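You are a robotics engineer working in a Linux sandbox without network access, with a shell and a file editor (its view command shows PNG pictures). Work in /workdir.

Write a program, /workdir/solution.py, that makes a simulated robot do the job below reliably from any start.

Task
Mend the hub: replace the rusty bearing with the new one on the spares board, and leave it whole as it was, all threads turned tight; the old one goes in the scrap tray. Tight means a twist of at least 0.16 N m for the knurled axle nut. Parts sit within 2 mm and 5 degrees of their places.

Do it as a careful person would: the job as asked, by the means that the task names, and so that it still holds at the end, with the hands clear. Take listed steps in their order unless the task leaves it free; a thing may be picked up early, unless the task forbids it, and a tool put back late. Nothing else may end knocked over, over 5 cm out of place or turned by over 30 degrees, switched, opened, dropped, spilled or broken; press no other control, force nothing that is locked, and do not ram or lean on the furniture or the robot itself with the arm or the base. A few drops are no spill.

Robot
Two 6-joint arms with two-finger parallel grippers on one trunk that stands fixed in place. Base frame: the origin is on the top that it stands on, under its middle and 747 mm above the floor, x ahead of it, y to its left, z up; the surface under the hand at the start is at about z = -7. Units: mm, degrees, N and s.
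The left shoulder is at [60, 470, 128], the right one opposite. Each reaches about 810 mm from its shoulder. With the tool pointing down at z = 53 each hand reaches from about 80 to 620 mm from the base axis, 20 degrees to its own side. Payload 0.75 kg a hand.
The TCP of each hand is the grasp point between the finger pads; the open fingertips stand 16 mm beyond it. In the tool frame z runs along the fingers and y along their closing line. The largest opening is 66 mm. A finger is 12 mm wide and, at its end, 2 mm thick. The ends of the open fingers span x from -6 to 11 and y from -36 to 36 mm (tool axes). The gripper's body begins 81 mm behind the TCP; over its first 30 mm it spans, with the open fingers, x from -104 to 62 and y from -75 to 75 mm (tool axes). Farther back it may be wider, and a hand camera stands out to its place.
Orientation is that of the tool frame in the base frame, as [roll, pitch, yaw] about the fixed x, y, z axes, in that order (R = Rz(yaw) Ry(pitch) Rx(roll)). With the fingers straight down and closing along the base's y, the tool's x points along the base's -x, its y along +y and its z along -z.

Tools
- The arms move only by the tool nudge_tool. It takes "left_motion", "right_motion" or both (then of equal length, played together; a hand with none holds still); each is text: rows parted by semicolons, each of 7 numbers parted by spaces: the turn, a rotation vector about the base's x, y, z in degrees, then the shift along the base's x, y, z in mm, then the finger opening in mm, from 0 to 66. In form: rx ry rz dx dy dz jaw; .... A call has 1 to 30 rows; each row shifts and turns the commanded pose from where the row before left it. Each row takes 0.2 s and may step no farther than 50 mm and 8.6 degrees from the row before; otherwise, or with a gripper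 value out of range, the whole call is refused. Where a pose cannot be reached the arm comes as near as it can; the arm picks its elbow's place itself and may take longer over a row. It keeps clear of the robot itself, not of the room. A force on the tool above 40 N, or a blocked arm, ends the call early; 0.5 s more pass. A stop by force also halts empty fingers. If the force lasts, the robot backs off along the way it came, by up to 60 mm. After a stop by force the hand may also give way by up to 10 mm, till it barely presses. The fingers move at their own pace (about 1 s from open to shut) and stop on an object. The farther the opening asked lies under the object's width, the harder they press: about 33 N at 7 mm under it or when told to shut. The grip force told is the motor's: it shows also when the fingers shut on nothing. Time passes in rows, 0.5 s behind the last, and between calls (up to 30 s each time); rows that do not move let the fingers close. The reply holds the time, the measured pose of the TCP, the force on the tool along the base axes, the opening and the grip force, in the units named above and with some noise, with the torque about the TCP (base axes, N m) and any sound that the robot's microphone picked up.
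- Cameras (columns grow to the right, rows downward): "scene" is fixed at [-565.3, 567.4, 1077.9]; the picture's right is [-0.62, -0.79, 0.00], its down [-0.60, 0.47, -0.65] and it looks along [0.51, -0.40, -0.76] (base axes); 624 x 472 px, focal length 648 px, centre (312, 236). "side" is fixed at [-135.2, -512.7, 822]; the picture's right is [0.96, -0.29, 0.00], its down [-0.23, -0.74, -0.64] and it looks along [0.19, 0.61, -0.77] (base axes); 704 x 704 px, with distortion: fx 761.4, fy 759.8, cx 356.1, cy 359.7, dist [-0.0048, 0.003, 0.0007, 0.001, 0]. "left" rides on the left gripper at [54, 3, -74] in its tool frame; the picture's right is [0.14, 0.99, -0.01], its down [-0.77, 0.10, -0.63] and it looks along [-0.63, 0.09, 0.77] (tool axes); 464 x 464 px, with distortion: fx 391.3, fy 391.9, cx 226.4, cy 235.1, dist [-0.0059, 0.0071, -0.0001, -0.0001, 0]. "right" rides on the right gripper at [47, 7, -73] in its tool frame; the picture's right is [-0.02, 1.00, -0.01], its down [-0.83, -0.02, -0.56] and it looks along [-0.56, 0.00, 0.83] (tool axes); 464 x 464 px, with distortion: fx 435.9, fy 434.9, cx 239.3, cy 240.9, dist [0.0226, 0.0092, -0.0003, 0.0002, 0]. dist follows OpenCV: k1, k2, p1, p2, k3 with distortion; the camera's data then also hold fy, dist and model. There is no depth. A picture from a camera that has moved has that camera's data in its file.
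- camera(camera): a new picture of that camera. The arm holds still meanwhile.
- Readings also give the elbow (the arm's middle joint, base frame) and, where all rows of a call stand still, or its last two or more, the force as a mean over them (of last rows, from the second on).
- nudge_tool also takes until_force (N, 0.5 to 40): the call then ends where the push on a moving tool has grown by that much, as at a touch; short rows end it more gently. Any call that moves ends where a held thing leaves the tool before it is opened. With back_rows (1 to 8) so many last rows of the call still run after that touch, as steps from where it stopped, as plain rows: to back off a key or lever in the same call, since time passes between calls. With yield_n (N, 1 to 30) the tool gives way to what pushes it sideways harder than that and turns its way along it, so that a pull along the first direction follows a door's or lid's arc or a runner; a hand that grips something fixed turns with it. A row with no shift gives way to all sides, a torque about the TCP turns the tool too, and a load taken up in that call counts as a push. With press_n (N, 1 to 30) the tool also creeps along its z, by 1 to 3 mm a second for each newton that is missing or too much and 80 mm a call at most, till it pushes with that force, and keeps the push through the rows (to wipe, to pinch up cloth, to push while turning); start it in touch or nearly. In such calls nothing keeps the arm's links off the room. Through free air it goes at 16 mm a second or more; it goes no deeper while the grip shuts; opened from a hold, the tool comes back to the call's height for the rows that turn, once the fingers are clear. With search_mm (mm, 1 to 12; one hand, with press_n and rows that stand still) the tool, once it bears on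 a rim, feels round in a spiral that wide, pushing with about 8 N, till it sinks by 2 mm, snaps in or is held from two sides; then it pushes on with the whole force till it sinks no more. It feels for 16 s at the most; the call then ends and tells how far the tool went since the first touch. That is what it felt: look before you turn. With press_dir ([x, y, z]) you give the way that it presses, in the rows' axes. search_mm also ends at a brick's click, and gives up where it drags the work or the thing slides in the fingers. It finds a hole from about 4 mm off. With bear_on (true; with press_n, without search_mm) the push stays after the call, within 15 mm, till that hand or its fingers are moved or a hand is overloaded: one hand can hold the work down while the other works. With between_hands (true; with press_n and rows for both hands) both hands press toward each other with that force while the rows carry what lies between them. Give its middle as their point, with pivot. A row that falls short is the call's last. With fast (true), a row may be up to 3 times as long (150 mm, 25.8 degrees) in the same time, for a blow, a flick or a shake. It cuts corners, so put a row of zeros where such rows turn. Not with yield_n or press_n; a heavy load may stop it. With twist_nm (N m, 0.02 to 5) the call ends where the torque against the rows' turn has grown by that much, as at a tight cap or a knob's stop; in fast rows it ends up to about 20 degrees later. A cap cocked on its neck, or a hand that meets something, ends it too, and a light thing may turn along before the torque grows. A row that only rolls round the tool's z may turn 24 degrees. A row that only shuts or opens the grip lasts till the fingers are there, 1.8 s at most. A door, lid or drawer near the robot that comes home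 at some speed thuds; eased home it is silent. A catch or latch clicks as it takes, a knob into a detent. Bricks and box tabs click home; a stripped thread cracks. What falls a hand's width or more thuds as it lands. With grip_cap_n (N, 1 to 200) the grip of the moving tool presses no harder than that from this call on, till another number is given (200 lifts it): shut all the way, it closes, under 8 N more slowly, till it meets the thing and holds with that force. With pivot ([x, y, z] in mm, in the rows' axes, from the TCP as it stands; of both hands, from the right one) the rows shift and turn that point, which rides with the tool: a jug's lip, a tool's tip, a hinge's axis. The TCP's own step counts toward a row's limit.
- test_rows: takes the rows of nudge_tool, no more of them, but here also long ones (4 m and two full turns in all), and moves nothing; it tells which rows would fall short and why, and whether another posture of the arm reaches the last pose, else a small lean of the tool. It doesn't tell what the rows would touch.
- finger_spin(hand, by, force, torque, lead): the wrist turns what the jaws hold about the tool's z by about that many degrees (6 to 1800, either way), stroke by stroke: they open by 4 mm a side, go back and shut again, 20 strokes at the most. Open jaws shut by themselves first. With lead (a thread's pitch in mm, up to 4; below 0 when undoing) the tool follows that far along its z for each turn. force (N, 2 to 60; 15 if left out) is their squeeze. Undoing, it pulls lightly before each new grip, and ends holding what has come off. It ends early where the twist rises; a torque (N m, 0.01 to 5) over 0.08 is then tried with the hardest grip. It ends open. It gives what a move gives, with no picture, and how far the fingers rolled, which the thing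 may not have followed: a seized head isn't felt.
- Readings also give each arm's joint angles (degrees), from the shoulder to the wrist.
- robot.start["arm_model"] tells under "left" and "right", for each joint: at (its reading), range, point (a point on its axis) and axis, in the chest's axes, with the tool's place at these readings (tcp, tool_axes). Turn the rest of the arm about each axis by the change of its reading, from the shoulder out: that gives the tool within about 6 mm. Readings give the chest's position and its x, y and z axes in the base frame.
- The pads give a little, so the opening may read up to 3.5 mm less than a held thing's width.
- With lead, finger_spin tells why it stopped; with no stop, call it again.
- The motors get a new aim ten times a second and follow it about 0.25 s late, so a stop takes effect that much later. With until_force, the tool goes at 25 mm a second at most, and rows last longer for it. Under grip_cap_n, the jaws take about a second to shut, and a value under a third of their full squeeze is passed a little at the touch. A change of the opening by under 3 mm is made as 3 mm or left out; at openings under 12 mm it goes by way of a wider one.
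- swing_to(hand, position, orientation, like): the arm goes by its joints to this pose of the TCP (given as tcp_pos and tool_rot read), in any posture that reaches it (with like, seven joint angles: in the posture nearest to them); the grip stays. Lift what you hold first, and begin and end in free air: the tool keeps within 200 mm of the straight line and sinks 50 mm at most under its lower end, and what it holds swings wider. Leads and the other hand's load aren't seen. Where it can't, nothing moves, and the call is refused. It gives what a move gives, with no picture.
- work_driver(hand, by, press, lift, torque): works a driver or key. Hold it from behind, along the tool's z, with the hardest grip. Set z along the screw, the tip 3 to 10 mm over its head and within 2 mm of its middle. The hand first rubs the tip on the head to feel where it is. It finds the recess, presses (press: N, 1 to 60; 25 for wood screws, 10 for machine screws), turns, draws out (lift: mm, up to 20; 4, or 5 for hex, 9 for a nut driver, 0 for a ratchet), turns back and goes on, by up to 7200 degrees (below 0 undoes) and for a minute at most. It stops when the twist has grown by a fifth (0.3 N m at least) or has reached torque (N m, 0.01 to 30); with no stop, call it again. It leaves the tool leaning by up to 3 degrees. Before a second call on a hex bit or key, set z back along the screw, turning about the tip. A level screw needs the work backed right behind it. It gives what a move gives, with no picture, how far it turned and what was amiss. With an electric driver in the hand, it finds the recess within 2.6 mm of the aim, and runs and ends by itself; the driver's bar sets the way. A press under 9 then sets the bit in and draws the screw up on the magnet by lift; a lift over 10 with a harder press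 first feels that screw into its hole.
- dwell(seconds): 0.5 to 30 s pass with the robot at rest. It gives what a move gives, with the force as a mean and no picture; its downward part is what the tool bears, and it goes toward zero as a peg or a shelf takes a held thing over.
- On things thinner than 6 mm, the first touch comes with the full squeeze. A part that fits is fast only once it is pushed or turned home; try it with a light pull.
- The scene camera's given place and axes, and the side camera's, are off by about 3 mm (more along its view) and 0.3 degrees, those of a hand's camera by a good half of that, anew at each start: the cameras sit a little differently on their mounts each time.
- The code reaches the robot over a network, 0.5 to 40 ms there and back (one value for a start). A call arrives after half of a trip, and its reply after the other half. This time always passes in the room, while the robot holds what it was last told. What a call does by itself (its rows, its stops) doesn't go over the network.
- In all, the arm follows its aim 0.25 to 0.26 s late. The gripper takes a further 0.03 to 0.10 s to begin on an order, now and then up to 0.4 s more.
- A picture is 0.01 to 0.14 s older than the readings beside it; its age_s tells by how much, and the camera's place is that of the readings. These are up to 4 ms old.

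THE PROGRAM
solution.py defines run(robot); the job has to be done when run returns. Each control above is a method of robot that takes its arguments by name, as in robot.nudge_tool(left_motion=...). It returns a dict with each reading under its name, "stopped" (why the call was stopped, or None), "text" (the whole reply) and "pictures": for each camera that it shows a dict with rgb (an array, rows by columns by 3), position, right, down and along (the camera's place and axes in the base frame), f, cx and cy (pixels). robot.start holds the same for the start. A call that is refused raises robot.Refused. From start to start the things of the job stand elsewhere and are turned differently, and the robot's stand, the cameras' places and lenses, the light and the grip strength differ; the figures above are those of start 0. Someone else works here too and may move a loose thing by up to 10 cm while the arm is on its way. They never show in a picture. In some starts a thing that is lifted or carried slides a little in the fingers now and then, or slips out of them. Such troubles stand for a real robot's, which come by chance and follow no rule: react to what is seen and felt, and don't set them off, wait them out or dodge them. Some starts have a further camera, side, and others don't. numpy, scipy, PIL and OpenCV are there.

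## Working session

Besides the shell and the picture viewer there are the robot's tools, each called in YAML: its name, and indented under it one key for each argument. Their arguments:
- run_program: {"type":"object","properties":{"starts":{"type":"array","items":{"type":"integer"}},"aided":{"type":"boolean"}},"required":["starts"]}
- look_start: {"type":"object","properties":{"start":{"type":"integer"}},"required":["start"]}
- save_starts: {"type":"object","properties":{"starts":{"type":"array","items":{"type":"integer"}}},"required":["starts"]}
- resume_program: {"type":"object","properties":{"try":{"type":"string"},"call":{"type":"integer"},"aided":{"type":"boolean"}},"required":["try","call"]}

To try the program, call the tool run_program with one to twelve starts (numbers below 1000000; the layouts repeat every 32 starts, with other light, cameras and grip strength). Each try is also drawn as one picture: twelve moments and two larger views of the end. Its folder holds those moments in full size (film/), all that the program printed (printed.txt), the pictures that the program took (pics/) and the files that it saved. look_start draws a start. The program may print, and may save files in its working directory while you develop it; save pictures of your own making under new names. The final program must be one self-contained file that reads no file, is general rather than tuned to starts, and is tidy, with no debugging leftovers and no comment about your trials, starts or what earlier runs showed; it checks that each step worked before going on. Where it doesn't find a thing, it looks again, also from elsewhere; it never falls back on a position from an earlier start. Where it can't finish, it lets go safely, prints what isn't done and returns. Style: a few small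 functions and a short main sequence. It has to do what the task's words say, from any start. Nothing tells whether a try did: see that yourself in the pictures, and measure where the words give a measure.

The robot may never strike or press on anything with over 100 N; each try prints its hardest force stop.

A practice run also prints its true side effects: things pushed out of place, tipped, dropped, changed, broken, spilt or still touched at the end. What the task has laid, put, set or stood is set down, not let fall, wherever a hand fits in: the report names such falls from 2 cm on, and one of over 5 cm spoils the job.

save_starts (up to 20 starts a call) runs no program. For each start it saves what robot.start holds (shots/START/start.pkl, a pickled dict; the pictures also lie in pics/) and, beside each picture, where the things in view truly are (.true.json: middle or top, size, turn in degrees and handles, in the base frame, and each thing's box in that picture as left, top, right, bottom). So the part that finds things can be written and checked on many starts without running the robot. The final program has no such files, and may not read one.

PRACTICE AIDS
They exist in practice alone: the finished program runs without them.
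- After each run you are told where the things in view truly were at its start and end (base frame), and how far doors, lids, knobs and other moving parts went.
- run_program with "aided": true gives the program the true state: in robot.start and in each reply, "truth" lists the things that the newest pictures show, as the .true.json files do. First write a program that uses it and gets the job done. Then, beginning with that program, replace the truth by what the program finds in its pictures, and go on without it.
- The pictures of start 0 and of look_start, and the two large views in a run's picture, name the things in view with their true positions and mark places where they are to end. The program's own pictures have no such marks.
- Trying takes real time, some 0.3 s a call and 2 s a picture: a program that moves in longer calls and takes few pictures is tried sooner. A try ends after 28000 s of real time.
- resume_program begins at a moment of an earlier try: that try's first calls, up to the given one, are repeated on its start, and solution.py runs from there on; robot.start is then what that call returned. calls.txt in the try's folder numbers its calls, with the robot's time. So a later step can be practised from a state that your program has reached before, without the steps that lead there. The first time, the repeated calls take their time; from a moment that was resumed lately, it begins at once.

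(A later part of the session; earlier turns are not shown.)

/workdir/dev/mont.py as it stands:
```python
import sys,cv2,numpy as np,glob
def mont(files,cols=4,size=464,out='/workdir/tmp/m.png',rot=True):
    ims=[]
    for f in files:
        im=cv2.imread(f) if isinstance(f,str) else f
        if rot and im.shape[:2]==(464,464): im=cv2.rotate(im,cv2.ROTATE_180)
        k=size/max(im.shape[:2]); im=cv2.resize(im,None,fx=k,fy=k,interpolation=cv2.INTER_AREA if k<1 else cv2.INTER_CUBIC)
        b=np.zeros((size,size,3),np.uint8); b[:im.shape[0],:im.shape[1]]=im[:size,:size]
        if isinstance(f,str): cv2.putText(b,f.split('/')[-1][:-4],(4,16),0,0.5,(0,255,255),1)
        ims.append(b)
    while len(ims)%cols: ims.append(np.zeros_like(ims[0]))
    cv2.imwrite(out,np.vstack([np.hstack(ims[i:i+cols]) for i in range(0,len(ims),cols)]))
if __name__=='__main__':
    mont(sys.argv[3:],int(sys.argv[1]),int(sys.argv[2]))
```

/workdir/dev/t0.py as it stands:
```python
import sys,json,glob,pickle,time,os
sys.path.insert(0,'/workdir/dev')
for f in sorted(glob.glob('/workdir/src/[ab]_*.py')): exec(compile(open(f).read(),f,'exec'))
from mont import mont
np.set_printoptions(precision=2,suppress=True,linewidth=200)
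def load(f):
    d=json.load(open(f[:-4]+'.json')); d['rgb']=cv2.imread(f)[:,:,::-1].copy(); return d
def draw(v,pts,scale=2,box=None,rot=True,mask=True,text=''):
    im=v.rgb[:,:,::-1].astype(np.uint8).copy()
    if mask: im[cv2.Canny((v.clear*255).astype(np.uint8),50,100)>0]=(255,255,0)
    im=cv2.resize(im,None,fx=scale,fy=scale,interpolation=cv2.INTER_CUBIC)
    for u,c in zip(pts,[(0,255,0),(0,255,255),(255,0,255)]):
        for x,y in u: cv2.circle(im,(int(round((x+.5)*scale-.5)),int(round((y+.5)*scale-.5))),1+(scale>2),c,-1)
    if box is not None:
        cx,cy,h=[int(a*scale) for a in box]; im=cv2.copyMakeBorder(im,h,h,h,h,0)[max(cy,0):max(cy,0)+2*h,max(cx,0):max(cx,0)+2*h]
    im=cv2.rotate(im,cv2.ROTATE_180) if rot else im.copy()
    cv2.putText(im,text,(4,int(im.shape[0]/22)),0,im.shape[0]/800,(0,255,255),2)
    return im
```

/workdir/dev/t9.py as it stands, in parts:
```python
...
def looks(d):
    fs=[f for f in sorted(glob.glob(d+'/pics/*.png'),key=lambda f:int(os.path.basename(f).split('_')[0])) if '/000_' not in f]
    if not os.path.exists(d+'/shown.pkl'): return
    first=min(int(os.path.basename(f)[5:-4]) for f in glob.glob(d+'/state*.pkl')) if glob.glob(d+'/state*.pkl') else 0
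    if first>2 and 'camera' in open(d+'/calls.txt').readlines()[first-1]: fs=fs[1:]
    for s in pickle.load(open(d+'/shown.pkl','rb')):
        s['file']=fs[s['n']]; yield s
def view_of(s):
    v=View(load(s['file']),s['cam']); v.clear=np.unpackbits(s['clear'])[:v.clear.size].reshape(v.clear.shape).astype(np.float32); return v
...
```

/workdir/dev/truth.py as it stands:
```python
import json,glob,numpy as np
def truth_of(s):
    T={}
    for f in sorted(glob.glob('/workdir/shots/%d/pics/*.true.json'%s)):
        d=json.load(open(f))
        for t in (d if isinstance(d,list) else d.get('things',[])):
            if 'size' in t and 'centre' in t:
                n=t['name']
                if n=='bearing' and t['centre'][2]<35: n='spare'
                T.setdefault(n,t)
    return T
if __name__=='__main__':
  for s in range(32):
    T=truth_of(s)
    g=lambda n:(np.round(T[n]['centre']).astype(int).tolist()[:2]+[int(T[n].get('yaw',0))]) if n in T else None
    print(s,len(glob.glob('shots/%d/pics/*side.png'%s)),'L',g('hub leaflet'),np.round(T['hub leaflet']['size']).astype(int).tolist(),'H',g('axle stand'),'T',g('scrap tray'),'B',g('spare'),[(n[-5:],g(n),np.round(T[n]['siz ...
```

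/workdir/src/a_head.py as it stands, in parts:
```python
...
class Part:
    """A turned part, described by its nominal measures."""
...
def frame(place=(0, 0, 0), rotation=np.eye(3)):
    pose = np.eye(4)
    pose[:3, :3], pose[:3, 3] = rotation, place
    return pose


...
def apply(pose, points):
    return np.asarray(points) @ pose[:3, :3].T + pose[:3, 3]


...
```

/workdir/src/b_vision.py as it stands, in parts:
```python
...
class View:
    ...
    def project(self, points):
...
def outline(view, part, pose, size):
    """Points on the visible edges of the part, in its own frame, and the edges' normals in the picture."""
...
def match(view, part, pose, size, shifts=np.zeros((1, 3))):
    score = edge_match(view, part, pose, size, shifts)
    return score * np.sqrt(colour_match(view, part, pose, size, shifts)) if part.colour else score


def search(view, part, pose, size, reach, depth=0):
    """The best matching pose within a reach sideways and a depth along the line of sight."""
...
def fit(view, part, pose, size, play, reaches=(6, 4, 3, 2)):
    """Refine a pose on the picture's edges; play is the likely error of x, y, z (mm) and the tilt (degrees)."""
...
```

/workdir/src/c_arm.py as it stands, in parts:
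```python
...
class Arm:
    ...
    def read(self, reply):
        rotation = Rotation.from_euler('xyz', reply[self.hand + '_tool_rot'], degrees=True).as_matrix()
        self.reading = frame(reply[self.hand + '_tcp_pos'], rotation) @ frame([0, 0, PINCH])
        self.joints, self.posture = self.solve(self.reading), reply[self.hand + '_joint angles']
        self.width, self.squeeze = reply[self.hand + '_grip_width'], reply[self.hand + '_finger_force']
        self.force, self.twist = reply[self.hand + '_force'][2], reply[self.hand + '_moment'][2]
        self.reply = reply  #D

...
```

```bash
cd /workdir && cat src/f_handle.py
```

```text
# ---------------------------------------------------------------- handling loose parts

def grips(bench, arm, part, pose, leans):
    """Tool poses that grip a part in the given pose with level jaws, the handiest first."""
    heading = arm.heading(pose[:3, 3])
    poses = (pose @ pointing([0, 0, part.pinch * bench.size], heading + swing, lean)
             for lean in leans for swing in range(-180, 180, 15))
    return sorted((each for each in poses if abs(each[2, 1]) < 0.15 and each[2, 2] < -0.55),
                  key=lambda each: norm(gap(each, pointing(pose[:3, 3], heading, leans[0]))[3:]))


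def carries(arm, place):
    """Tool poses that hold the load upright at a place, the handiest first."""
    held = upright(place) @ inv(arm.hold)
    facing = np.degrees(np.arctan2(-held[0, 1], held[1, 1]))
    return (upright(place, arm.heading(place) + swing - facing) @ inv(arm.hold) for swing in SWINGS)


def holds(bench, arm, part):
    return -4 < arm.width - part.width * bench.size < 2


def grasp(bench, arm, part, rest, pose, over=0):
    """Lower the open fingers round a part that rests in a pose, from some height over it, and grip it."""
    arm.jaw = part.width * bench.size + (7 if part in bench.stack else 18)
    arm.move(raised(pose, (part.height - part.pinch) * bench.size + over + 14))
    if arm.creep(pose, stride=10) > 3:
        raise Trouble(f'the fingers do not get round the {part.name}')
    arm.grip(0)
    note(' grasp', part.name, arm.width, arm.squeeze, 'f', arm.force, (inv(arm.pose) @ rest)[:3, 3], level=2)  #D
    if not holds(bench, arm, part):
        raise Trouble(f'the fingers missed the {part.name}')
    arm.load, arm.hold = part, inv(arm.pose) @ rest
    check_load(bench, arm)


def check_load(bench, arm):
    """Measure in a picture how the load sits in the fingers now."""
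    part, view, size, held = arm.load, arm.view(past_load=False), bench.size, arm.pose @ arm.hold
    model = replace(part, colour='', screens=part.solids_of([AXLE] * (part in bench.stack)))
    poses = [fit(view, model, search(view, model, held, size, 0), size, (2, 2, 1, 0.7))]
    for tilt in (0, -0.2, 0.2):
        pose = search(view, model, arm.pose @ frame(rotation=turn([0, tilt, 0])) @ arm.hold, size, 7, 8)
        poses.append(fit(view, model, pose, size, (4, 4, 4, 4 if tilt else 1)))
    scores = [match(view, model, pose, size)[0] - doubt for pose, doubt in zip(poses, (0, 0.08, 0.18, 0.18))]
    shown(view, model, poses[np.argmax(scores)], size, 'hand', scores=np.round(scores, 2), slid=gap(inv(arm.pose) @ poses[np.argmax(scores)], arm.hold) * [1, 1, 1, 57, 57, 57], free=gap(inv(arm.pose) @ poses[1], arm.hold) * [1, 1, 1, 57, 57, 57], held_=held, tool_=arm.pose)  #D
    if max(scores) < 0.33 or not holds(bench, arm, part):
        raise Trouble(f'the {part.name} is not in the fingers')
    arm.hold = inv(arm.pose) @ poses[np.argmax(scores)]


def let_go(arm, rise):
    """Open the fingers a little and draw them off upward."""
    arm.grip(arm.width + 14)
    arm.load = None
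    arm.move(raised(arm.target, rise))


def pick_up(bench, arm, part, leans):
    """Take a loose part that has been found, after a last close look."""
    known = bench.loose[part]
    pose = bench.posture(arm, grips(bench, arm, part, known, leans), [part, TRAY], part.width + 18)
    arm.jaw = 66
    bench.travel(arm, withdrawn(pose, 50))
    if not sees(bench, arm.view(), part, known[:3, 3], 20):
        raise Trouble(f'the {part.name} is no longer where it was')
    rest = bench.loose[part]
    pose = min(grips(bench, arm, part, rest, leans), key=lambda each: norm(gap(each, pose)[3:]))
    grasp(bench, arm, part, rest, pose)
    del bench.loose[part]
    arm.move(raised(arm.target, 45))


def set_down(bench, arm, place):
    """Set the load down at a place by touch, and let go."""
    part = arm.load
    pose = bench.posture(arm, carries(arm, place), [TRAY], part.width + 18)
    rest = pose @ arm.hold
    bench.travel(arm, raised(pose, 50))
    check_load(bench, arm)
    arm.move(raised(rest @ inv(arm.hold), 28))
    if arm.creep(raised(rest @ inv(arm.hold), 8), stride=6) > 2 or arm.creep(raised(rest @ inv(arm.hold), -12)) < 0.5:
        raise Trouble(f'the {part.name} does not come to rest where it should')
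    bench.loose[part] = frame((arm.pose @ arm.hold)[:3, 3])
    note(' set', part.name, bench.loose[part][:3, 3])  #D
    let_go(arm, 50)


def free_spot(bench, arm, taker, leans):
    """A bare place on the table where the arm can set its load down and the taker can grip it."""
    margin = np.min([CELL * ndimage.distance_transform_edt(bench.bare), distances(bench.hub) - 75,
                     *(distances(pose[:3, 3]) - part.radius - 5 for part, pose in bench.loose.items())], axis=0)
    cost = 0.3 * distances(bench.hub) - 4 * np.minimum(margin - arm.load.radius, 45) - np.minimum(distances(0), 170)
    for shoulder in (arm.shoulder, taker.shoulder):
        behind_trunk = (CELLS[..., 0] < 80) & (CELLS[..., 1] * np.sign(shoulder[1]) < 110)
        cost += 0.25 * np.maximum(abs(distances(shoulder) - 380), 70)
        cost[(margin < arm.load.radius + 12) | (distances(shoulder) > 670) | behind_trunk] = np.inf
    while np.isfinite(cost.min()):
        place = CELLS.reshape(-1, 3)[cost.argmin()] * 1.
        options = (arm, carries(arm, place)), (taker, grips(bench, taker, arm.load, frame(place), leans))
        if all(bench.roomiest(each, list(poses)[:5], least=14) is not None for each, poses in options):
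            return place
        cost[distances(place) < 20] = np.inf
    raise NoRoom(f'there is no free place for the {arm.load.name}')


def fetch(bench, part, taker, leans=(0,)):
    """Get a loose part into the taker's fingers; the other arm passes it by way of the table if need be."""
    if taker.load is part:
        return
    giver = bench.other(taker)
    if giver.load is not part:
        find(bench, part)
        if bench.roomiest(taker, grips(bench, taker, part, bench.loose[part], leans), [part, TRAY]) is None:
            giver = bench.nearest(bench.loose[part][:3, 3])
            pick_up(bench, giver, part, (30, 15, 45, 0, -20, -45))
    if giver.load is part:
        set_down(bench, giver, free_spot(bench, giver, taker, leans))
    pick_up(bench, taker, part, leans)


def park(bench, part):
    """Stand a part that has come off the hub on the table."""
    fetch(bench, part, bench.worker)
    set_down(bench, bench.worker, free_spot(bench, bench.worker, bench.worker, (0,)))


def scrap(bench, part):
    """Lay a part in the scrap tray, and see that it lies there."""
    if TRAY not in bench.loose:
        find_tray(bench, bench.helper)
    place = bench.loose[TRAY][:3, 3]
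    arm = next((arm for arm in bench.arms if arm.load is part), bench.nearest(place))
    if arm.load and bench.roomiest(arm, carries(arm, place), [TRAY], rise=120) is None:
        set_down(bench, arm, free_spot(bench, arm, bench.nearest(place), (0, 15, 30)))
        arm = bench.nearest(place)
    fetch(bench, part, arm, (0, 15, 30))
    place = find_tray(bench, arm)
    set_down(bench, arm, place + [0, 0, 3])
    if not sees(bench, look(bench, arm, place + [0, 0, 12], 70), part, place + [0, 0, 3], 40):
        raise Trouble(f'the {part.name} is not in the tray')
```

```bash
cd /workdir && cat src/g_hub.py src/y_debug.py src/z_main.py
```

```text
# ---------------------------------------------------------------- work on the axle

STROKE = 160                # the wrist turns the nut from this angle to its opposite
TIGHT = 0.16                # N m
BEARING_FELT = 122.6        # height of the fingertips on an upper bearing that is home


def lift_clear(bench, arm):
    """Draw the load up and off the axle."""
    rise = bench.on_axle(AXLE.height)[2] - (arm.pose @ arm.hold)[2, 3]
    level = frame(arm.pose[:3, 3], arm.target[:3, :3])
    if arm.creep(raised(level, rise + 6), stride=6, force=6) > 4:
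        raise Trouble(f'the {arm.load.name} sticks on the axle')
    arm.move(raised(level, rise + 30))
    if not holds(bench, arm, arm.load):
        raise Trouble(f'the {arm.load.name} has slipped from the fingers')


def grip_on_axle(bench, part, leans):
    """Grip the topmost part on the axle."""
    arm = bench.worker
    find_hub(bench)
    rest = frame(bench.on_axle(part.seat))
    over = (AXLE.height - part.seat - part.height) * bench.size
    pose = bench.posture(arm, grips(bench, arm, part, rest, leans), [AXLE], part.width + 18, over + 50)
    bench.travel(arm, withdrawn(pose, over + 50) @ frame([leans[0], 0, 0]))
    if not sees_hub(bench, arm.view()):
        raise Trouble('the hub is no longer where it was')
    moved = frame(bench.on_axle(part.seat) - rest[:3, 3])
    grasp(bench, arm, part, moved @ rest, moved @ pose, over)


def hold_shell(bench):
    """Let the helper take hold of the shell's barrel from the side and bear down on it."""
    arm = bench.helper
    find_hub(bench)
    place = bench.on_axle(BARREL)
    poses = (pointing(place, arm.heading(place) + swing, lean) for swing in SWINGS[:7] for lean in (70, 64))
    pose = bench.posture(arm, poses, [AXLE], 66, 0)
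    arm.jaw = 66
    bench.travel(arm, withdrawn(pose, 60))
    seen = spot_hub(bench, arm.view(), bench.hub, 25, (5, 5, 5, 1))
    if seen is None:
        raise Trouble('the hub is no longer where it was')
    note(' helper sees', seen - bench.hub, np.degrees(arm.joints))  #D
    arm.busy = True
    arm.move(frame(seen - bench.hub) @ pose, 4)
    arm.grip(15)
    note(' helper holds', arm.width, gap(arm.pose, frame(seen - bench.hub) @ pose)[:3], truth('stand'))  #D
    if abs(arm.width - 29 * bench.size) > 4:
        raise Trouble('the fingers missed the hub shell')
    while arm.force < 19 and arm.pull > -28:
        arm.pull -= 4
        arm.play([], rest=2)
        note('  bear', arm.pull, gap(arm.pose, arm.target)[:3], arm.reply[arm.hand + '_force'], truth('stand'), level=2)  #D


def release_shell(arm):
    arm.grip(66)
    arm.move(withdrawn(arm.target, 60))
    arm.busy = False


def twist_out(arm):
    """Twist the gripped bearing to and fro under a growing pull till it comes out of the shell."""
    gripped, angle = arm.pose, np.degrees(arm.goal[5])
    for stroke in range(22):
        arm.pull = 5 + 0.7 * stroke
        arm.roll(angle + 8 * (-1) ** stroke, rise=0.5, step=3)
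        note('  pull', arm.pull, gap(arm.pose, gripped)[:3], arm.force, arm.twist, arm.width, truth('rusty', 'shell'), level=2)  #D
        if arm.pose[2, 3] > gripped[2, 3] + 6.5:
            return arm.relax()
    raise Trouble(f'the {arm.load.name} sticks in the shell')


def take_off(bench, part):
    """Take the topmost part off the axle."""
    if part is NUT:
        unscrew(bench)
    else:
        if part.seat == UPPER_SEAT:
            hold_shell(bench)
        grip_on_axle(bench, part, (30, 25, 38) if part.seat == LOWER_SEAT else (0,))
        if bench.helper.busy:
            twist_out(bench.worker)
        lift_clear(bench, bench.worker)
    bench.stack.remove(part)
    if bench.helper.busy:
        release_shell(bench.helper)


def over_axle(bench, part):
    """Bring a part over the axle's end, looking at both on the way; gives the tool pose at which they touch."""
    arm = bench.worker
    fetch(bench, part, arm)
    find_hub(bench)
    rest = bench.posture(arm, carries(arm, bench.on_axle(part.seat)), [AXLE], part.width + 14, 100) @ arm.hold
    rest[:3, 3] = bench.on_axle(AXLE.height - part.bore)
    arm.move(raised(rest @ inv(arm.hold), part.bore * bench.size + 14), 12)
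    check_load(bench, arm)
    if arm.creep(raised(rest @ inv(arm.hold), 7), stride=8) > 2:
        raise Trouble(f'the {part.name} does not go over the axle')
    return rest @ inv(arm.hold)


def enter(bench, pose, caught):
    """Try the load on the axle's end, each time where it is then likeliest to fit, till it has caught."""
    arm, spots = bench.worker, lattice((3.5, 3.5, 0), 0.25)
    belief = np.exp(-norm(spots, axis=1) / 0.6)
    near = np.exp(-(norm(spots[:, None] - spots, axis=2) / 0.8) ** 2)
    for attempt in range(7):
        aim = frame(spots[(near @ belief).argmax()]) @ pose
        if attempt:
            arm.move(raised(aim, 10))
        left = arm.creep(raised(aim, -4))
        note(' enter', arm.load.name, attempt, 'left %.1f' % left, (inv(pose) @ arm.pose)[:2, 3])  #D
        tried = gap(arm.pose, pose)[:3] * [1, 1, 0]
        if caught(left):
            return
        belief *= 0.1 + ramp(norm(spots - tried, axis=1), 0.5, 1.3)
    raise Trouble(f'the {arm.load.name} does not go on the axle')


def slide_on(bench, part):
    """Slide a part down the axle to its seat."""
    arm = bench.worker
    pose = over_axle(bench, part)
    enter(bench, pose, lambda left: left < 1)
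    depth = min((AXLE.height - part.seat - part.bore) * bench.size + 2, PALM + part.pinch)
    pose[:2, 3] = (pose[:2, 3] + arm.pose[:2, 3]) / 2
    left = arm.creep(raised(pose, -depth), stride=6, force=6)
    note(' slid', part.name, 'left %.1f' % left, 'high %.1f' % ((arm.pose @ arm.hold)[2, 3] - part.seat * bench.size))  #D
    if left > 9:
        raise Trouble(f'the {part.name} sticks on the axle')
    bench.stack.append(part)
    let_go(arm, max(bench.on_axle(AXLE.height)[2] - arm.pose[2, 3], 0) + 25)


def press_home(bench):
    """Press on the upper bearing with the fingertips till it is felt to be down on its seat."""
    arm = bench.worker
    pose = touch(bench, BEARING_FELT, 23)
    note(' before press', arm.pose[2, 3] - pose[2, 3])  #D
    for force in range(4, 52, 4):
        arm.pull = -force
        arm.play([], rest=2)
        high = arm.pose[2, 3] - pose[2, 3]
        note('  press', arm.pull, arm.force, round(high, 2), level=2)  #D
        if arm.force > (32 if high > 0.5 else 22):
            break
    note(' after press', high, arm.force)  #D
    arm.relax()
    arm.move(raised(pose, 55))
    if high > 1.4:
        raise Trouble('the upper bearing does not go home')


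def grip_nut(bench, angle):
    """Grip the nut lightly with the wrist at an angle; gives its height above its seat."""
    arm = bench.worker
    arm.trim = np.zeros(6)
    arm.roll(angle, rise=13)
    view = arm.view()
    high = height_on_axle(bench, view, NUT, 14) if sees_hub(bench, view) else None
    if high is None:
        raise Trouble('the nut is not seen on the axle')
    rest = raised(frame(bench.on_axle(NUT.seat)), high)
    if arm.creep(frame(apply(rest, [0, 0, NUT.pinch]), arm.target[:3, :3]), stride=4) > 3:
        raise Trouble('the fingers do not get round the nut')
    arm.grip(NUT.width * bench.size - 4.5)
    if not holds(bench, arm, NUT):
        raise Trouble('the fingers missed the nut')
    arm.hold = inv(arm.pose) @ rest
    note(' nut %.1f' % high, bench.hub[:2], arm.hold[:3, 3], arm.width, arm.squeeze, truth('nut', 'stand'), level=2)  #D
    return high


def approach_nut(bench):
    arm = bench.worker
    find_hub(bench)
    place = bench.on_axle(AXLE.height) + [0, 0, 20]
    arm.jaw = NUT.width * bench.size + 20
    arm.move(pointing(place, arm.heading(place)))


def nut_is_free(bench):
    """Whether the gripped nut follows a light pull."""
    arm = bench.worker
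    left = arm.creep(raised(frame(arm.pose[:3, 3], arm.target[:3, :3]), 4), force=3)
    note(' pull left %.1f' % left, level=2)  #D
    arm.relax()
    return left < 1.5


def unscrew(bench):
    """Turn the nut off the axle, stroke by stroke."""
    arm = bench.worker
    approach_nut(bench)
    for stroke in range(12):
        high = grip_nut(bench, STROKE)
        if stroke == 0:
            arm.grip(arm.jaw - 6)
            arm.roll(STROKE - 40, step=6)
            arm.grip(arm.jaw + 6)
        arm.roll(-STROKE, rise=PITCH)
        if high > (AXLE.height - NUT.seat) * bench.size - 2 * PITCH and nut_is_free(bench):
            arm.load = NUT
            arm.grip(arm.jaw - 6)
            return arm.move(raised(arm.target, 30))
        arm.grip(arm.width + 20)
    raise Trouble('the nut does not come off')


def tighten(arm):
    """Turn the gripped nut on in small steps; tells whether several of them needed more than the twist asked."""
    arm.grip(0)
    excess = 0
    for angle in np.arange(np.degrees(arm.goal[5]) + 2, STROKE + 8, 2)[:25]:
        arm.roll(angle, step=1, rest=2)
        excess = max(excess + arm.twist - TIGHT, 0)
        note('  tighten %.0f lag %.2f' % (angle, np.degrees(arm.goal[5] + arm.trim[5] - arm.joints[5])), arm.twist, [t['yaw'] for t in TRUTH['now'] if 'axle' in t['name']], level=2)  #D
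        if excess > 0.3:
            return True
    return False


def start_nut(bench, nut):
    """Set the nut on the axle's end and give it a first turn, so that it holds against a light pull."""
    arm = bench.worker

    def caught(_):
        angle = np.degrees(arm.goal[5])
        arm.roll(STROKE, rise=-1, step=16)
        if not nut_is_free(bench):
            return True
        arm.roll(angle, rise=4)
        return False

    enter(bench, over_axle(bench, nut), caught)
    bench.stack.append(nut)
    let_go(arm, 35)


def screw_down(bench):
    """Turn the nut down stroke by stroke till it is tight, and see that it is on its seat."""
    arm = bench.worker
    approach_nut(bench)
    for _ in range(12):
        high = grip_nut(bench, -STROKE)
        turned = arm.roll(STROKE, rise=-min(PITCH, high), step=22 if high > 2.5 * PITCH else 7, twist_nm=0.1)
        tight = not turned and tighten(arm)
        arm.grip(arm.width + 20)
        if tight:
            break
    arm.move(raised(arm.target, 35))
    high = height_on_axle(bench, find_hub(bench), NUT, 14)
    note(' nut end', high)  #D
    if not tight or high is None or high > 1.8:
        raise Trouble('the nut is not tight on its seat')


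import pickle, sys, time, traceback  #D
np.set_printoptions(precision=2, suppress=True, linewidth=400)  #D
_files = {1: open('dbg.txt', 'w'), 2: open('all.txt', 'w')}; TRUTH = {}; STATE = dict(t=0, n=0, p=0, shown=[])  #D
def note(*a, level=1):  #D
    for k in range(level, 3): print('%d/%.0f' % (STATE['n'], STATE['t']), *a, file=_files[k], flush=True)  #D
def heard(arm, reply):  #D
    odd = [l for l in reply['text'].split('\n') if not l.startswith(('left_', 'right_', 'chest', 'time_s')) and 'joints allow' not in l and 'stops so far' not in l]  #D
    if odd: note('  !', arm.hand, odd, arm.pose[:3, 3], reply[arm.hand + '_force'])  #D
def truth(*names):  #D
    return [(t['name'][:7], *[round(v) for v in t['centre']], t['tilt']) for t in TRUTH.get('now', []) if 'tilt' in t and any(n in t['name'] for n in names)]  #D
def shown(view, part, pose, size, tag, **more):  #D
    score = match(view, part, pose, size)[0]  #D
    STATE['shown'].append(dict(n=view.lens['n'], cam=view.pose, clear=np.packbits(view.clear > 0), part=vars(part).copy(), pose=pose, size=size, tag=tag, score=score, truth=TRUTH.get('now'), **more))  #D
    pickle.dump(STATE['shown'], open('shown.pkl', 'wb'))  #D
    note('  see', tag, part.name, pose[:3, 3], np.degrees(pose[:2, 2]).round(1), round(float(score), 2), *['%s %s' % (k, np.round(v, 2)) for k, v in more.items() if k[-1] != '_'], 'p%d' % view.lens['n'], level=2)  #D
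class Spy:  #D
    def __init__(self, robot):  #D
        self._r, self.start, self.Refused = robot, robot.start, robot.Refused; TRUTH['now'] = robot.start.get('truth', [])  #D
    def __getattr__(self, name):  #D
        def call(**k):  #D
            o = getattr(self._r, name)(**k); STATE['n'] += 1; STATE['t'] = o.get('time_s', STATE['t'])  #D
            if 'truth' in o: TRUTH['now'] = o['truth']  #D
            for p in o.get('pictures', {}).values(): p['n'] = STATE['p']; STATE['p'] += 1  #D
            return o  #D
        return call  #D
RESUME = None  #D
def keep(bench, steps):  #D
    names = {id(v): k for k, v in globals().items() if isinstance(v, (Part, type, type(keep))) and k not in ('Rotation',)}  #D
    class P(pickle.Pickler):  #D
        def persistent_id(self, o): return 'robot' if o is bench.robot else names.get(id(o))  #D
    with open('state%d.pkl' % STATE['n'], 'wb') as f: P(f).dump((bench, steps, STATE['n'], list(bench.robot.start['pictures'])))  #D
def restore(robot):  #D
    class U(pickle.Unpickler):  #D
        def persistent_load(self, k): return robot if k == 'robot' else globals()[k]  #D
    import io, zlib  #D
    bench, steps, STATE['n'], cams = U(io.BytesIO(zlib.decompress(min(RESUME, key=lambda r: abs(r[0] - robot.start['time_s']))[1]))).load(); robot.start = dict(pictures=cams)  #D
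    if 'experiment' in globals(): steps = experiment(bench, steps)  #D
    return bench, steps  #D
# ---------------------------------------------------------------- the job

def survey(bench):
    """See from afar where the things are, and choose the arm that works on the hub."""
    views = []
    for _ in range(2):
        views += bench.overview()
        bench.leaflet = find_leaflet(2 * views + [arm.view() for arm in bench.arms])
        for arm in bench.arms:
            bench.rest(arm)
    for part in (TRAY, BEARING):
        bench.loose.update({part: frame(place) for place in sightings(views, part, 4)[:1]})
    for place in sightings(views, SHELL, SHELL.seat):
        bench.hub, bench.worker, bench.helper = place, bench.nearest(place), bench.other(bench.nearest(place))
        with suppress(Trouble):
            calibrate(bench, bench.worker)
            note('size %.3f' % bench.size, [round(t['size'][2] / 148, 3) for t in TRUTH['now'] if t['name'] == 'axle stand'], 'leaflet', [apply(inv(bench.leaflet), t['centre'])[:2] - [97, 0] for t in TRUTH['now'] if t['name'] == 'hub leaflet'])  #D
            return
    raise Trouble('the hub is not to be seen')


def calibrate_helper(bench):
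    calibrate(bench, bench.helper)


def inspect_bearings(bench):
    """See whether the upper bearing has rust or a clean blue seal; gives the steps that follow from that."""
    view, pose = find_hub(bench), frame(bench.on_axle(UPPER_SEAT))
    blue, rust = (colour_match(view, part, pose, bench.size, np.zeros((1, 3)))[0] for part in (BEARING, RUSTY))
    note(' colours', blue, rust)  #D
    if abs(blue - rust) < 0.15:
        raise Trouble('it is not to be seen which bearing is rusty')
    if blue > rust:
        below, rusty, above = [], replace(RUSTY, seat=LOWER_SEAT), [SPACER, SHELL.joined([BEARING])]
    else:
        below, rusty, above = [SPACER, SHELL], RUSTY, []
    spare = replace(BEARING, name='new bearing', seat=rusty.seat)
    bench.stack = [*below, rusty, *above]
    bench.loose = {spare if part is BEARING else part: pose for part, pose in bench.loose.items()}
    return [(remove, part) for part in [*reversed(above), rusty]] + [(mount, part) for part in [spare, *above]]


def remove(bench, part):
    """Take a part off the axle and put it aside, or in the tray if it is rusty."""
    if part in bench.stack:
        take_off(bench, part)
    (scrap if part.colour == 'rust' else park)(bench, part)


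def mount(bench, part):
    """Put a part on the axle, and see that it is on its seat."""
    if part not in bench.stack:
        (start_nut if part is NUT else slide_on)(bench, part)
    if part is NUT:
        screw_down(bench)
    elif part.seat + part.height == CAP.seat:
        press_home(bench)
    high = height_on_axle(bench, find_hub(bench), part, 14)
    note(' mounted', part.name, high, truth(part.name[-4:], 'stand'))  #D
    if high is None or high > 2:
        raise Trouble(f'the {part.name} is not on its seat')


def recover(bench):
    """After trouble, bring the arms into free air and find out where a lost load has gone."""
    lost = []
    for arm in bench.arms:
        arm.wake()
    for arm in (bench.worker, bench.helper):
        below = bench.hub is not None and norm((arm.pose[:3, 3] - bench.hub)[:2]) < 25
        below = below * max(AXLE.height * bench.size - (arm.pose @ (arm.hold if arm.load else frame()))[2, 3], 0)
        if arm.load and (below > 3 or not holds(bench, arm, arm.load)):
            lost.append(arm.load)
            bench.loose[arm.load], arm.load = frame(arm.pose[:3, 3] * [1, 1, 0]), None
        if arm.busy:
            release_shell(arm)
        elif below or arm.pose[2, 3] < 100:
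            arm.grip(arm.jaw if arm.load else arm.width + 14)
            arm.move(raised(arm.target, below + 40))
        arm.wake()
    for part in lost:
        bench.stack = [each for each in bench.stack if each is not part]
        if height_on_axle(bench, find_hub(bench), part, 14) is not None:
            bench.stack.append(part)
            del bench.loose[part]


def persist(bench, step, *details):
    """Do a step; after trouble, recover and try it again."""
    for tries_left in range(5, -1, -1):
        note('STEP', step.__name__, *[getattr(d, 'name', '') for d in details], truth('stand', *[d.name[-5:] for d in details if hasattr(d, 'name')]))  #D
        try:
            return step(bench, *details)
        except Trouble:
            note('TROUBLE', traceback.format_exc().split('Trouble: ')[-1].split('NoRoom: ')[-1].strip(), '|', ' '.join('%s:%d' % (f.name, f.lineno) for f in traceback.extract_tb(sys.exc_info()[2])[1:]))  #D
            if not tries_left:
                raise
        with suppress(Trouble):
            recover(bench)


def withdraw(bench):
    """Set down whatever is still held, and take the hands out of the way."""
    with suppress(Trouble):
        recover(bench)
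    for arm in bench.arms:
        with suppress(Trouble):
            if arm.load:
                set_down(bench, arm, free_spot(bench, arm, arm, (0,)))
            if not arm.busy:
                bench.rest(arm)


def run(robot):
    robot = Spy(robot)  #D
    bench = Bench(robot) if not RESUME else None  #D
    bench = Bench(robot)  #R
    steps = [(survey,), (calibrate_helper,), (gauge_fingers,),
             (remove, NUT), (remove, CAP), (inspect_bearings,), (mount, CAP), (mount, NUT)]
    if RESUME: bench, steps = restore(robot)  #D
    try:
        while steps:
            keep(bench, steps)  #D
            steps[:1] = persist(bench, *steps[0]) or []
        print('The hub is mended, and the rusty bearing is in the scrap tray.')
    except Trouble as trouble:
        undone = [' '.join([step.__name__, *(part.name for part in parts)]) for step, *parts in steps]
        print(f'Stopped because {trouble}. Not done: {", ".join(undone)}.')
    except Exception: note(traceback.format_exc()[-1200:]); print('CRASH'); return  #D
    withdraw(bench)
    bench.overview(); note('END', truth('stand', 'bear', 'shell', 'cap', 'nut', 'spacer'))  #D
```

```bash
cd /workdir && cat dev/t17.py; cat dev/ed.py; cat dev/log.sh; cat dev/build.py; ls runs | tail -20; ls dev tmp
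```

```text
__name__='x'; exec(open('/workdir/dev/t9.py').read())
np.set_printoptions(precision=2,suppress=True,linewidth=200)
L=[(d,s) for d in sorted(glob.glob('/workdir/runs/03[139]_*')) for s in looks(d) if s['tag']=='hub' and s['part']['name']=='axle' and s['score']>.55]
L=[l for l in L if not ('start24' in l[0] and l[1]['n']>60)]
rng=np.random.default_rng(0)
for name,sol in (('old',[(5.5,48,147.5)]),('a',[(5.5,48,137),(6,137,147.2)]),('b',[(5.5,48,137),(5.9,137,147.5)]),('c',[(5.5,48,136),(5.9,136,147.2)]),('d',[(5.6,48,138),(5.9,138,147.2)])):
    out=[];S=[]
    for d,s in L:
        v=view_of(s); p=Part(**s['part']); m=replace(p,solids=p.solids[:2]+sol+p.solids[3:])
        q=fit(v,m,search(v,m,frame(s['pose'][:3,3]*[1,1,0]+[9,-7,0]),s['size'],30),s['size'],(3,3,.5,.4)); S.append(match(v,m,q,s['size'])[0])
        out.append('%.1f'%norm((apply(q,[0,0,148*s['size']])-apply(s['pose'],[0,0,148*s['size']]))[:2]))
    print(name,*out,round(np.mean(S),3),round(min(S),2))
print([d.split('start')[1] for d,s in L])
import glob
def _f(f): return glob.glob('/workdir/src/%s_*.py'%f)[0] if len(f)==1 else f
def sub(f,a,b):
    f=_f(f); s=open(f).read(); assert s.count(a)==1,(f,a,s.count(a)); open(f,'w').write(s.replace(a,b,1))
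def between(f,a,b,new):
    f=_f(f); s=open(f).read(); i=s.index(a); j=s.index(b,i) if b else len(s); open(f,'w').write(s[:i]+new+s[j:])
# usage: log.sh RUNGLOB [grep-regex [file [width]]]
cd /workdir; for d in runs/$1; do echo "== ${d#runs/}"; grep -E "${2:-.}" $d/${3:-dbg}.txt | tr -d "',[]" | tr -s ' ' | cut -c1-${4:-170}; done
# usage: build.py [STATE.pkl [EXTRA.py]] | build.py final
import sys,glob,zlib,re,py_compile
L=''.join(open(f).read() for f in sorted(glob.glob('/workdir/src/*.py'))).split('\n')
if sys.argv[1:]==['final']:
    s=re.sub(r'\n{4,}','\n\n\n','\n'.join(l[:-4] if l.endswith('  #R') else l for l in L if not l.endswith('#D')))
else:
    s='\n'.join(l for l in L if not l.endswith('#R'))
    if sys.argv[1:] and sys.argv[1]!='-':
        R=[]
        for a in sys.argv[1].split(','):
            d,n=a.split(':'); d='/workdir/runs/'+d
            t=[float(l.split()[1]) for l in open(d+'/calls.txt') if l.split()[0]==n][0]
            R.append((t,zlib.compress(open(d+'/state%s.pkl'%n,'rb').read())))
        s+='RESUME = %r\n'%R
    if sys.argv[2:]: s+=open(sys.argv[2]).read()
open('/workdir/solution.py','w').write(s); py_compile.compile('/workdir/solution.py',doraise=True)
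030_start6
031_start0
031_start1
031_start2
031_start6
032_start0
033_start0
034_start1
035_start1
036_start6
037_start6
038_start6
039_start10
039_start12
039_start17
039_start24
039_start3
039_start30
039_start4
039_start8
dev:
arm0.py
base.py
build.py
build.sh
e1.py
e10.py
e11.py
e12.py
e13.py
e14.py
e15.py
e16.py
e17.py
e18.py
e19.py
e2.py
e20.py
e3.py
e4.py
e5.py
e6.py
e7.py
e8.py
e9.py
ed.py
kin.py
last.sh
log.sh
m1.py
m2.py
m3.py
mont.py
ov.py
sim.py
t0.py
t10.py
t11.py
t12.py
t13.py
t14.py
t15.py
t16.py
t17.py
t5.py
t6.py
t7.py
t8.py
t9.py
truth.py
util1.py
vis0.py

tmp:
a.py
a1.py
a10.py
a2.py
a3.py
a4.py
a5.py
a6.py
a7.py
a8.py
a9.py
b1.py
c1.py
c2.py
dbg.txt
dots.pkl
e1.py
e2.py
lay.py
m.png
m1.png
m2.png
p1.py
p2.py
p3.py
p4.py
p5.py
p6.py
p7.py
p8.py
p9.py
poses.pkl
src_029
t.py
tab.py
x1.py
x2.py
x3.py
```

```bash
cd /workdir && cat dev/ov.py dev/t13.py dev/sim.py
```

```text
# usage: ov.py RUNGLOB filter-expr [cols size]
__name__='x'; exec(open('/workdir/dev/t9.py').read())
ims=[]; full=os.environ.get('FULL')
for d in sorted(glob.glob('/workdir/runs/'+sys.argv[1])):
    for s in looks(d):
        if not eval(sys.argv[2],dict(s,name=s['part']['name'],np=np)): continue
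        v=view_of(s); part=Part(**s['part']); pts,_=outline(v,part,s['pose'],s['size']); u=v.project(apply(s['pose'],pts))
        c=np.clip((u.min(0)+u.max(0))/2,0,463); h=min(232,max((u.max(0)-u.min(0)).max()*.62,40))
        if full: c,h=(232,232),232
        ims.append(draw(v,[u],max(1,int(300/h)),(*c,h),text='%s p%d %s %.2f'%(d.split('start')[1],s['n'],s['tag'],s['score'])))
print(len(ims)); mont(ims[:int(os.environ.get('N',36))],int(sys.argv[3]) if len(sys.argv)>3 else 5,int(sys.argv[4]) if len(sys.argv)>4 else 280,rot=False)
exec(open('/workdir/dev/sim.py').read())
def play(self,path,rest=0,**k):
    path=list(path)
    if path: self.goal=self.joints=path[-1]
    return True
Arm.play=play
LOG=[]
def note(*a,**k):
    if 'travel' in a[0]: 
        LOG.append((a[5],a[7])); L=sys._getframe(1).f_locals
        if a[5]<5: why(L['self'],L['arm'],[L['arm'].goal]+L['best'][0],L['obstacles'],L['arm'].jaw)
for n in eval(sys.argv[1]):
    r=Fake(n); b=Bench(r); v=b.overview(); T=truth_of(n); b.leaflet=find_leaflet(2*v+[a.view() for a in b.arms])
    b.hub=np.r_[T['axle stand']['centre'][:2],0]; b.size=T['axle stand']['size'][2]/148
    w=b.worker=b.nearest(b.hub); h=b.helper=b.other(w); LOG.clear(); out=[]
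    try:
        for a in b.arms: b.rest(a)
        for p in (NUT,CAP):
            w.load=p; w.hold=inv(pointing([0,0,p.pinch],0)); s=free_spot(b,w,w,(0,)); b.loose[p]=frame(s); w.load=None; out.append(s[:2].astype(int))
        look(b,w,b.on_axle(148),50)
        place=b.on_axle(BARREL)
        pose=b.posture(h,(pointing(place,h.heading(place)+sw,l) for sw in SWINGS[:7] for l in (70,64)),[AXLE],66,0)
        out+=[np.degrees(h.joints_for(pose))[3:].round().astype(int),round(b.clearance(h,[h.joints_for(pose)],b.obstacles(h,[AXLE]),66))]
        b.travel(h,withdrawn(pose,60)); out.append(round(b.clearance(h,h.line(pose,10),b.obstacles(h,[AXLE]),66))); h.move(pose); h.busy=True; h.width=30
        look(b,w,b.on_axle(148),50)
        rest=frame(b.on_axle(114)); pose=b.posture(w,grips(b,w,RUSTY,rest,(0,)),[AXLE],50,74)
        out+=[np.degrees(w.joints_for(pose))[5].round(),round(b.clearance(w,[w.joints_for(raised(pose,z)) for z in (0,30,60)],b.obstacles(w,[AXLE]),50))]
        b.travel(w,withdrawn(pose,74)); h.move(withdrawn(h.target,60)); h.busy=False; w.busy=True; b.rest(h)
    except Trouble as e: out.append(str(e))
    print(n,b.hub[:2].astype(int),*out,*['%d/%d'%l for l in LOG if l[0]<15])
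import sys,glob,pickle,time,os
sys.path.insert(0,'/workdir/dev')
for f in sorted(glob.glob('/workdir/src/[a-w]_*.py')): exec(compile(open(f).read(),f,'exec'))
from truth import truth_of
from mont import mont
np.set_printoptions(precision=1,suppress=True,linewidth=200)
def note(*a,**k): pass
shown=heard=note
class Fake:
    def __init__(s,n): s.start=pickle.load(open('/workdir/shots/%d/start.pkl'%n,'rb'))
    def camera(s,camera): return s.start
    Refused=KeyError
    def swing_to(s,**k): return s.start
def why(b,arm,path,obs,jaw):
    r=[b.clearance(arm,[j],obs,jaw,10) for j in path]; k=int(np.argmin(r)); j=path[k]; balls=arm.spheres(j,jaw)
    apart=norm(balls[:,None,:3]-obs[:,:3],axis=2)-balls[:,3:]-obs[:,3]; i,o=np.unravel_index(apart.argmin(),apart.shape)
    print('    why',arm.hand,'%d/%d'%(k,len(path)),round(r[k]),np.degrees(j).round(),arm.pose_at(j)[:3,3].round(),'ball',i,obs[o].round(),round(apart.min()),'wrist',round(norm(balls[7,:2]-arm.shoulder[:2])-110))
def state(path,n=0):
    class U(pickle.Unpickler):
        def persistent_load(s,k): return Fake(n) if k=='robot' else globals().get(k,k)
    return U(open(path,'rb')).load()[0]
```

```bash
cd /workdir && cat dev/t9.py; python3 dev/ov.py '039_start[23]*' 'tag=="hub" and name=="axle" and score>0.5' 6 240; bash dev/log.sh '039_start4' 'TROUB|!|STEP' | head -30
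```

```text
exec(open('/workdir/dev/t0.py').read())
def looks(d):
    fs=[f for f in sorted(glob.glob(d+'/pics/*.png'),key=lambda f:int(os.path.basename(f).split('_')[0])) if '/000_' not in f]
    if not os.path.exists(d+'/shown.pkl'): return
    first=min(int(os.path.basename(f)[5:-4]) for f in glob.glob(d+'/state*.pkl')) if glob.glob(d+'/state*.pkl') else 0
    if first>2 and 'camera' in open(d+'/calls.txt').readlines()[first-1]: fs=fs[1:]
    for s in pickle.load(open(d+'/shown.pkl','rb')):
        s['file']=fs[s['n']]; yield s
def view_of(s):
    v=View(load(s['file']),s['cam']); v.clear=np.unpackbits(s['clear'])[:v.clear.size].reshape(v.clear.shape).astype(np.float32); return v
if __name__=='__main__':
  for d in sorted(glob.glob('runs/025*')):
    for hand in ('left','right'):
        H=[];B=[]
        for s in looks(d):
            if hand not in s['file']: continue
            v=view_of(s); p=circle(26,57,40); eye=apply(inv(s['pose']),v.pose[:3,3]); p=p[p[:,:2]@eye[:2]>0]
            u=v.project(apply(s['pose'],p*s['size']))[None]; ok=v.sample(v.clear,u)[0]>.9
            H.append(np.array([v.sample(h,u)[0][ok] for h in v.hues]).T); B.append([np.median(h[v.clear>0]) for h in v.hues])
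        H=np.vstack(H); print(d[9:],hand,np.percentile(H,[10,50,90],axis=0).T.ravel(),np.percentile(H[:,1]/H[:,0],[10,50]),np.median(B,0))
19
== 039_start4
2/2 STEP survey (axle st 128 -162 73 0)
24/39 STEP calibrate_helper (axle st 128 -162 73 0)
38/65 STEP gauge_fingers (axle st 128 -162 73 0)
63/102 STEP remove axle nut (axle st 128 -162 73 0) (knurled 128 -162 152 0)
190/257 STEP remove dust cap (axle st 128 -162 73 0) (dust ca 128 -162 134 0)
242/315 STEP inspect_bearings (axle st 128 -162 73 0)
244/319 STEP remove hub shell (axle st 128 -162 73 0) (hub she 128 -162 86 0)
268/345 ! right stopped in row 2 (right hand): the held thing left the tool; the commanded pose is now the measured one 130.01 -154.36 152.93 1.0 0.7 0.6
268/345 TROUBLE the right arm was stopped on its way | remove:1346 take_off:1088 lift_clear:1014 creep:464 move:453 play:421
322/444 ! right stopped in row 6 (right hand): the force on the tool passed its limit at 44 N (the readings are from after the stop); the commanded pose is now the measur
322/444 STEP remove hub shell (axle st 128 -162 73 0) (hub she 128 -162 86 0)
329/462 TROUBLE the hub shell is no longer where it was | remove:1347 park:983 fetch:978 pick_up:925
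333/467 STEP remove hub shell (axle st 128 -162 73 0) (hub she 128 -162 86 0)
339/479 TROUBLE the hub shell is no longer where it was | remove:1347 park:983 fetch:978 pick_up:925
343/484 STEP remove hub shell (axle st 128 -162 73 0) (hub she 128 -162 86 0)
349/496 TROUBLE the hub shell is no longer where it was | remove:1347 park:983 fetch:978 pick_up:925
353/502 STEP remove hub shell (axle st 128 -162 73 0) (hub she 128 -162 86 0)
359/514 TROUBLE the hub shell is no longer where it was | remove:1347 park:983 fetch:978 pick_up:925
363/519 STEP remove hub shell (axle st 128 -162 73 0) (hub she 128 -162 86 0)
369/531 TROUBLE the hub shell is no longer where it was | remove:1347 park:983 fetch:978 pick_up:925
```

View /workdir/tmp/m.png

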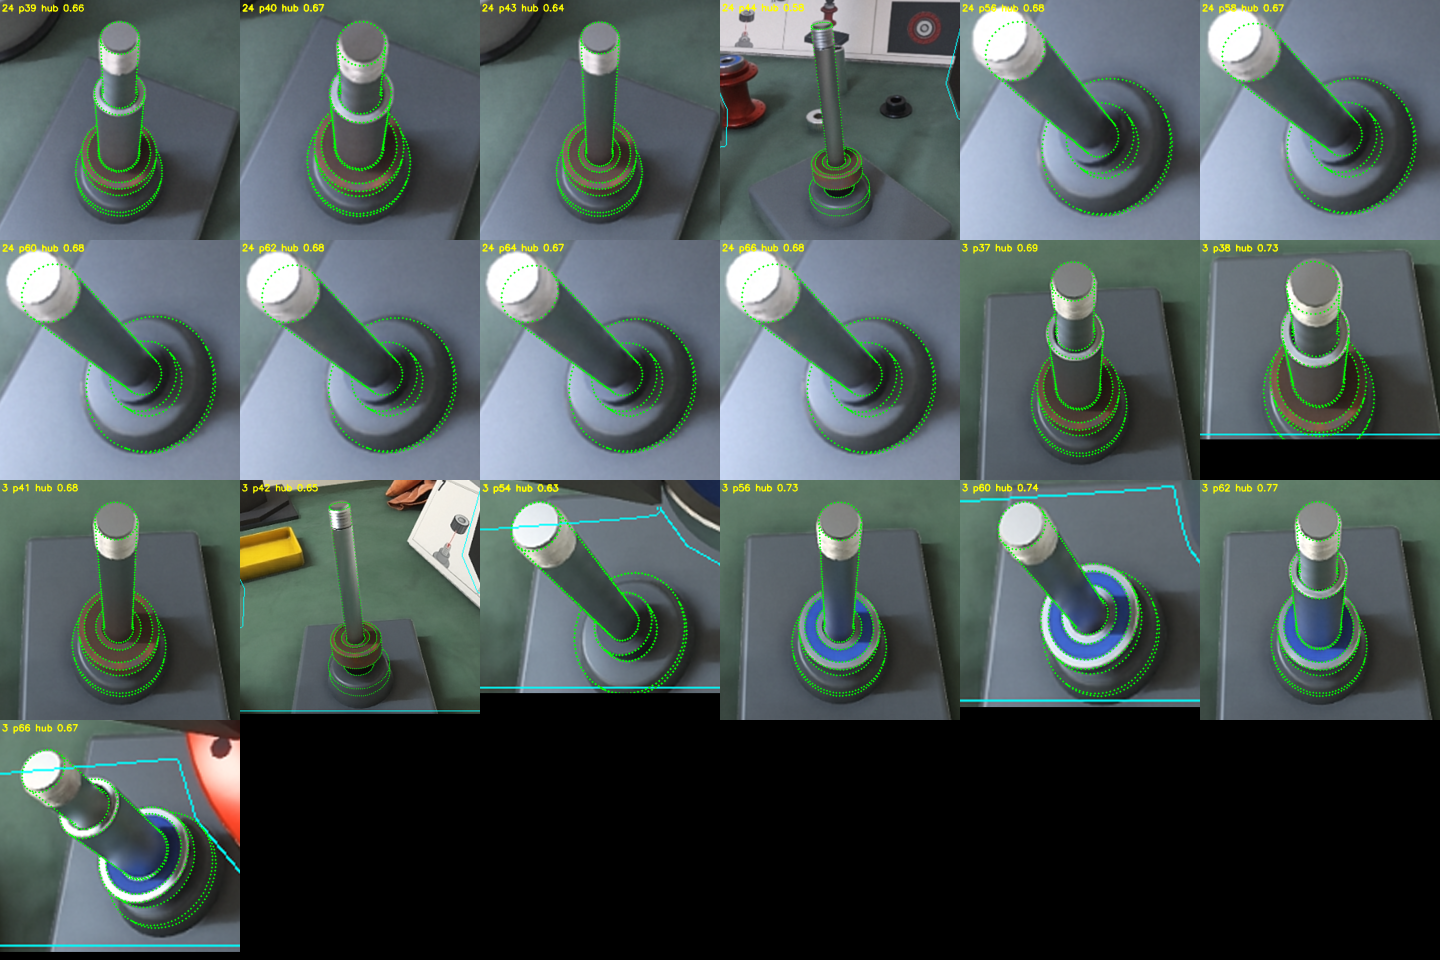

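```bash
cd /workdir && cat > dev/t18.py <<'E'
__name__='x'; exec(open('/workdir/dev/t9.py').read())
np.set_printoptions(precision=2,suppress=True,linewidth=200)
L=[(d,s) for d in sorted(glob.glob('/workdir/runs/03[139]_*')) for s in looks(d) if s['tag']=='hub' and s['part']['name']=='axle' and s['score']>.55]
L=[l for l in L if not ('start24' in l[0] and l[1]['n']>58)]
sol=eval(sys.argv[1]); ims=[]
for d,s in L[-12:]+L[:8]:
    v=view_of(s); p=Part(**s['part']); m=replace(p,solids=p.solids[:2]+sol+p.solids[3:])
    q=fit(v,m,search(v,m,frame(s['pose'][:3,3]*[1,1,0]+[9,-7,0]),s['size'],30),s['size'],(3,3,.5,.4))
    pts,_=outline(v,m,q,s['size']); u=v.project(apply(q,pts)); c=v.project(apply(q,[0,0,142*s['size']])); h=max(norm(v.project(apply(q,[14,0,142*s['size']]))-c),norm(v.project(apply(q,[0,14,142*s['size']]))-c))
    ims.append(draw(v,[u],max(1,int(300/h)),(*c,h),text='%s p%d %.2f'%(d.split('start')[1],s['n'],match(v,m,q,s['size'])[0])))
mont(ims,5,280,rot=False)
E
python3 dev/t18.py '[(5.5,48,137),(6,137,147.2)]'
```

```text
(no output)
```

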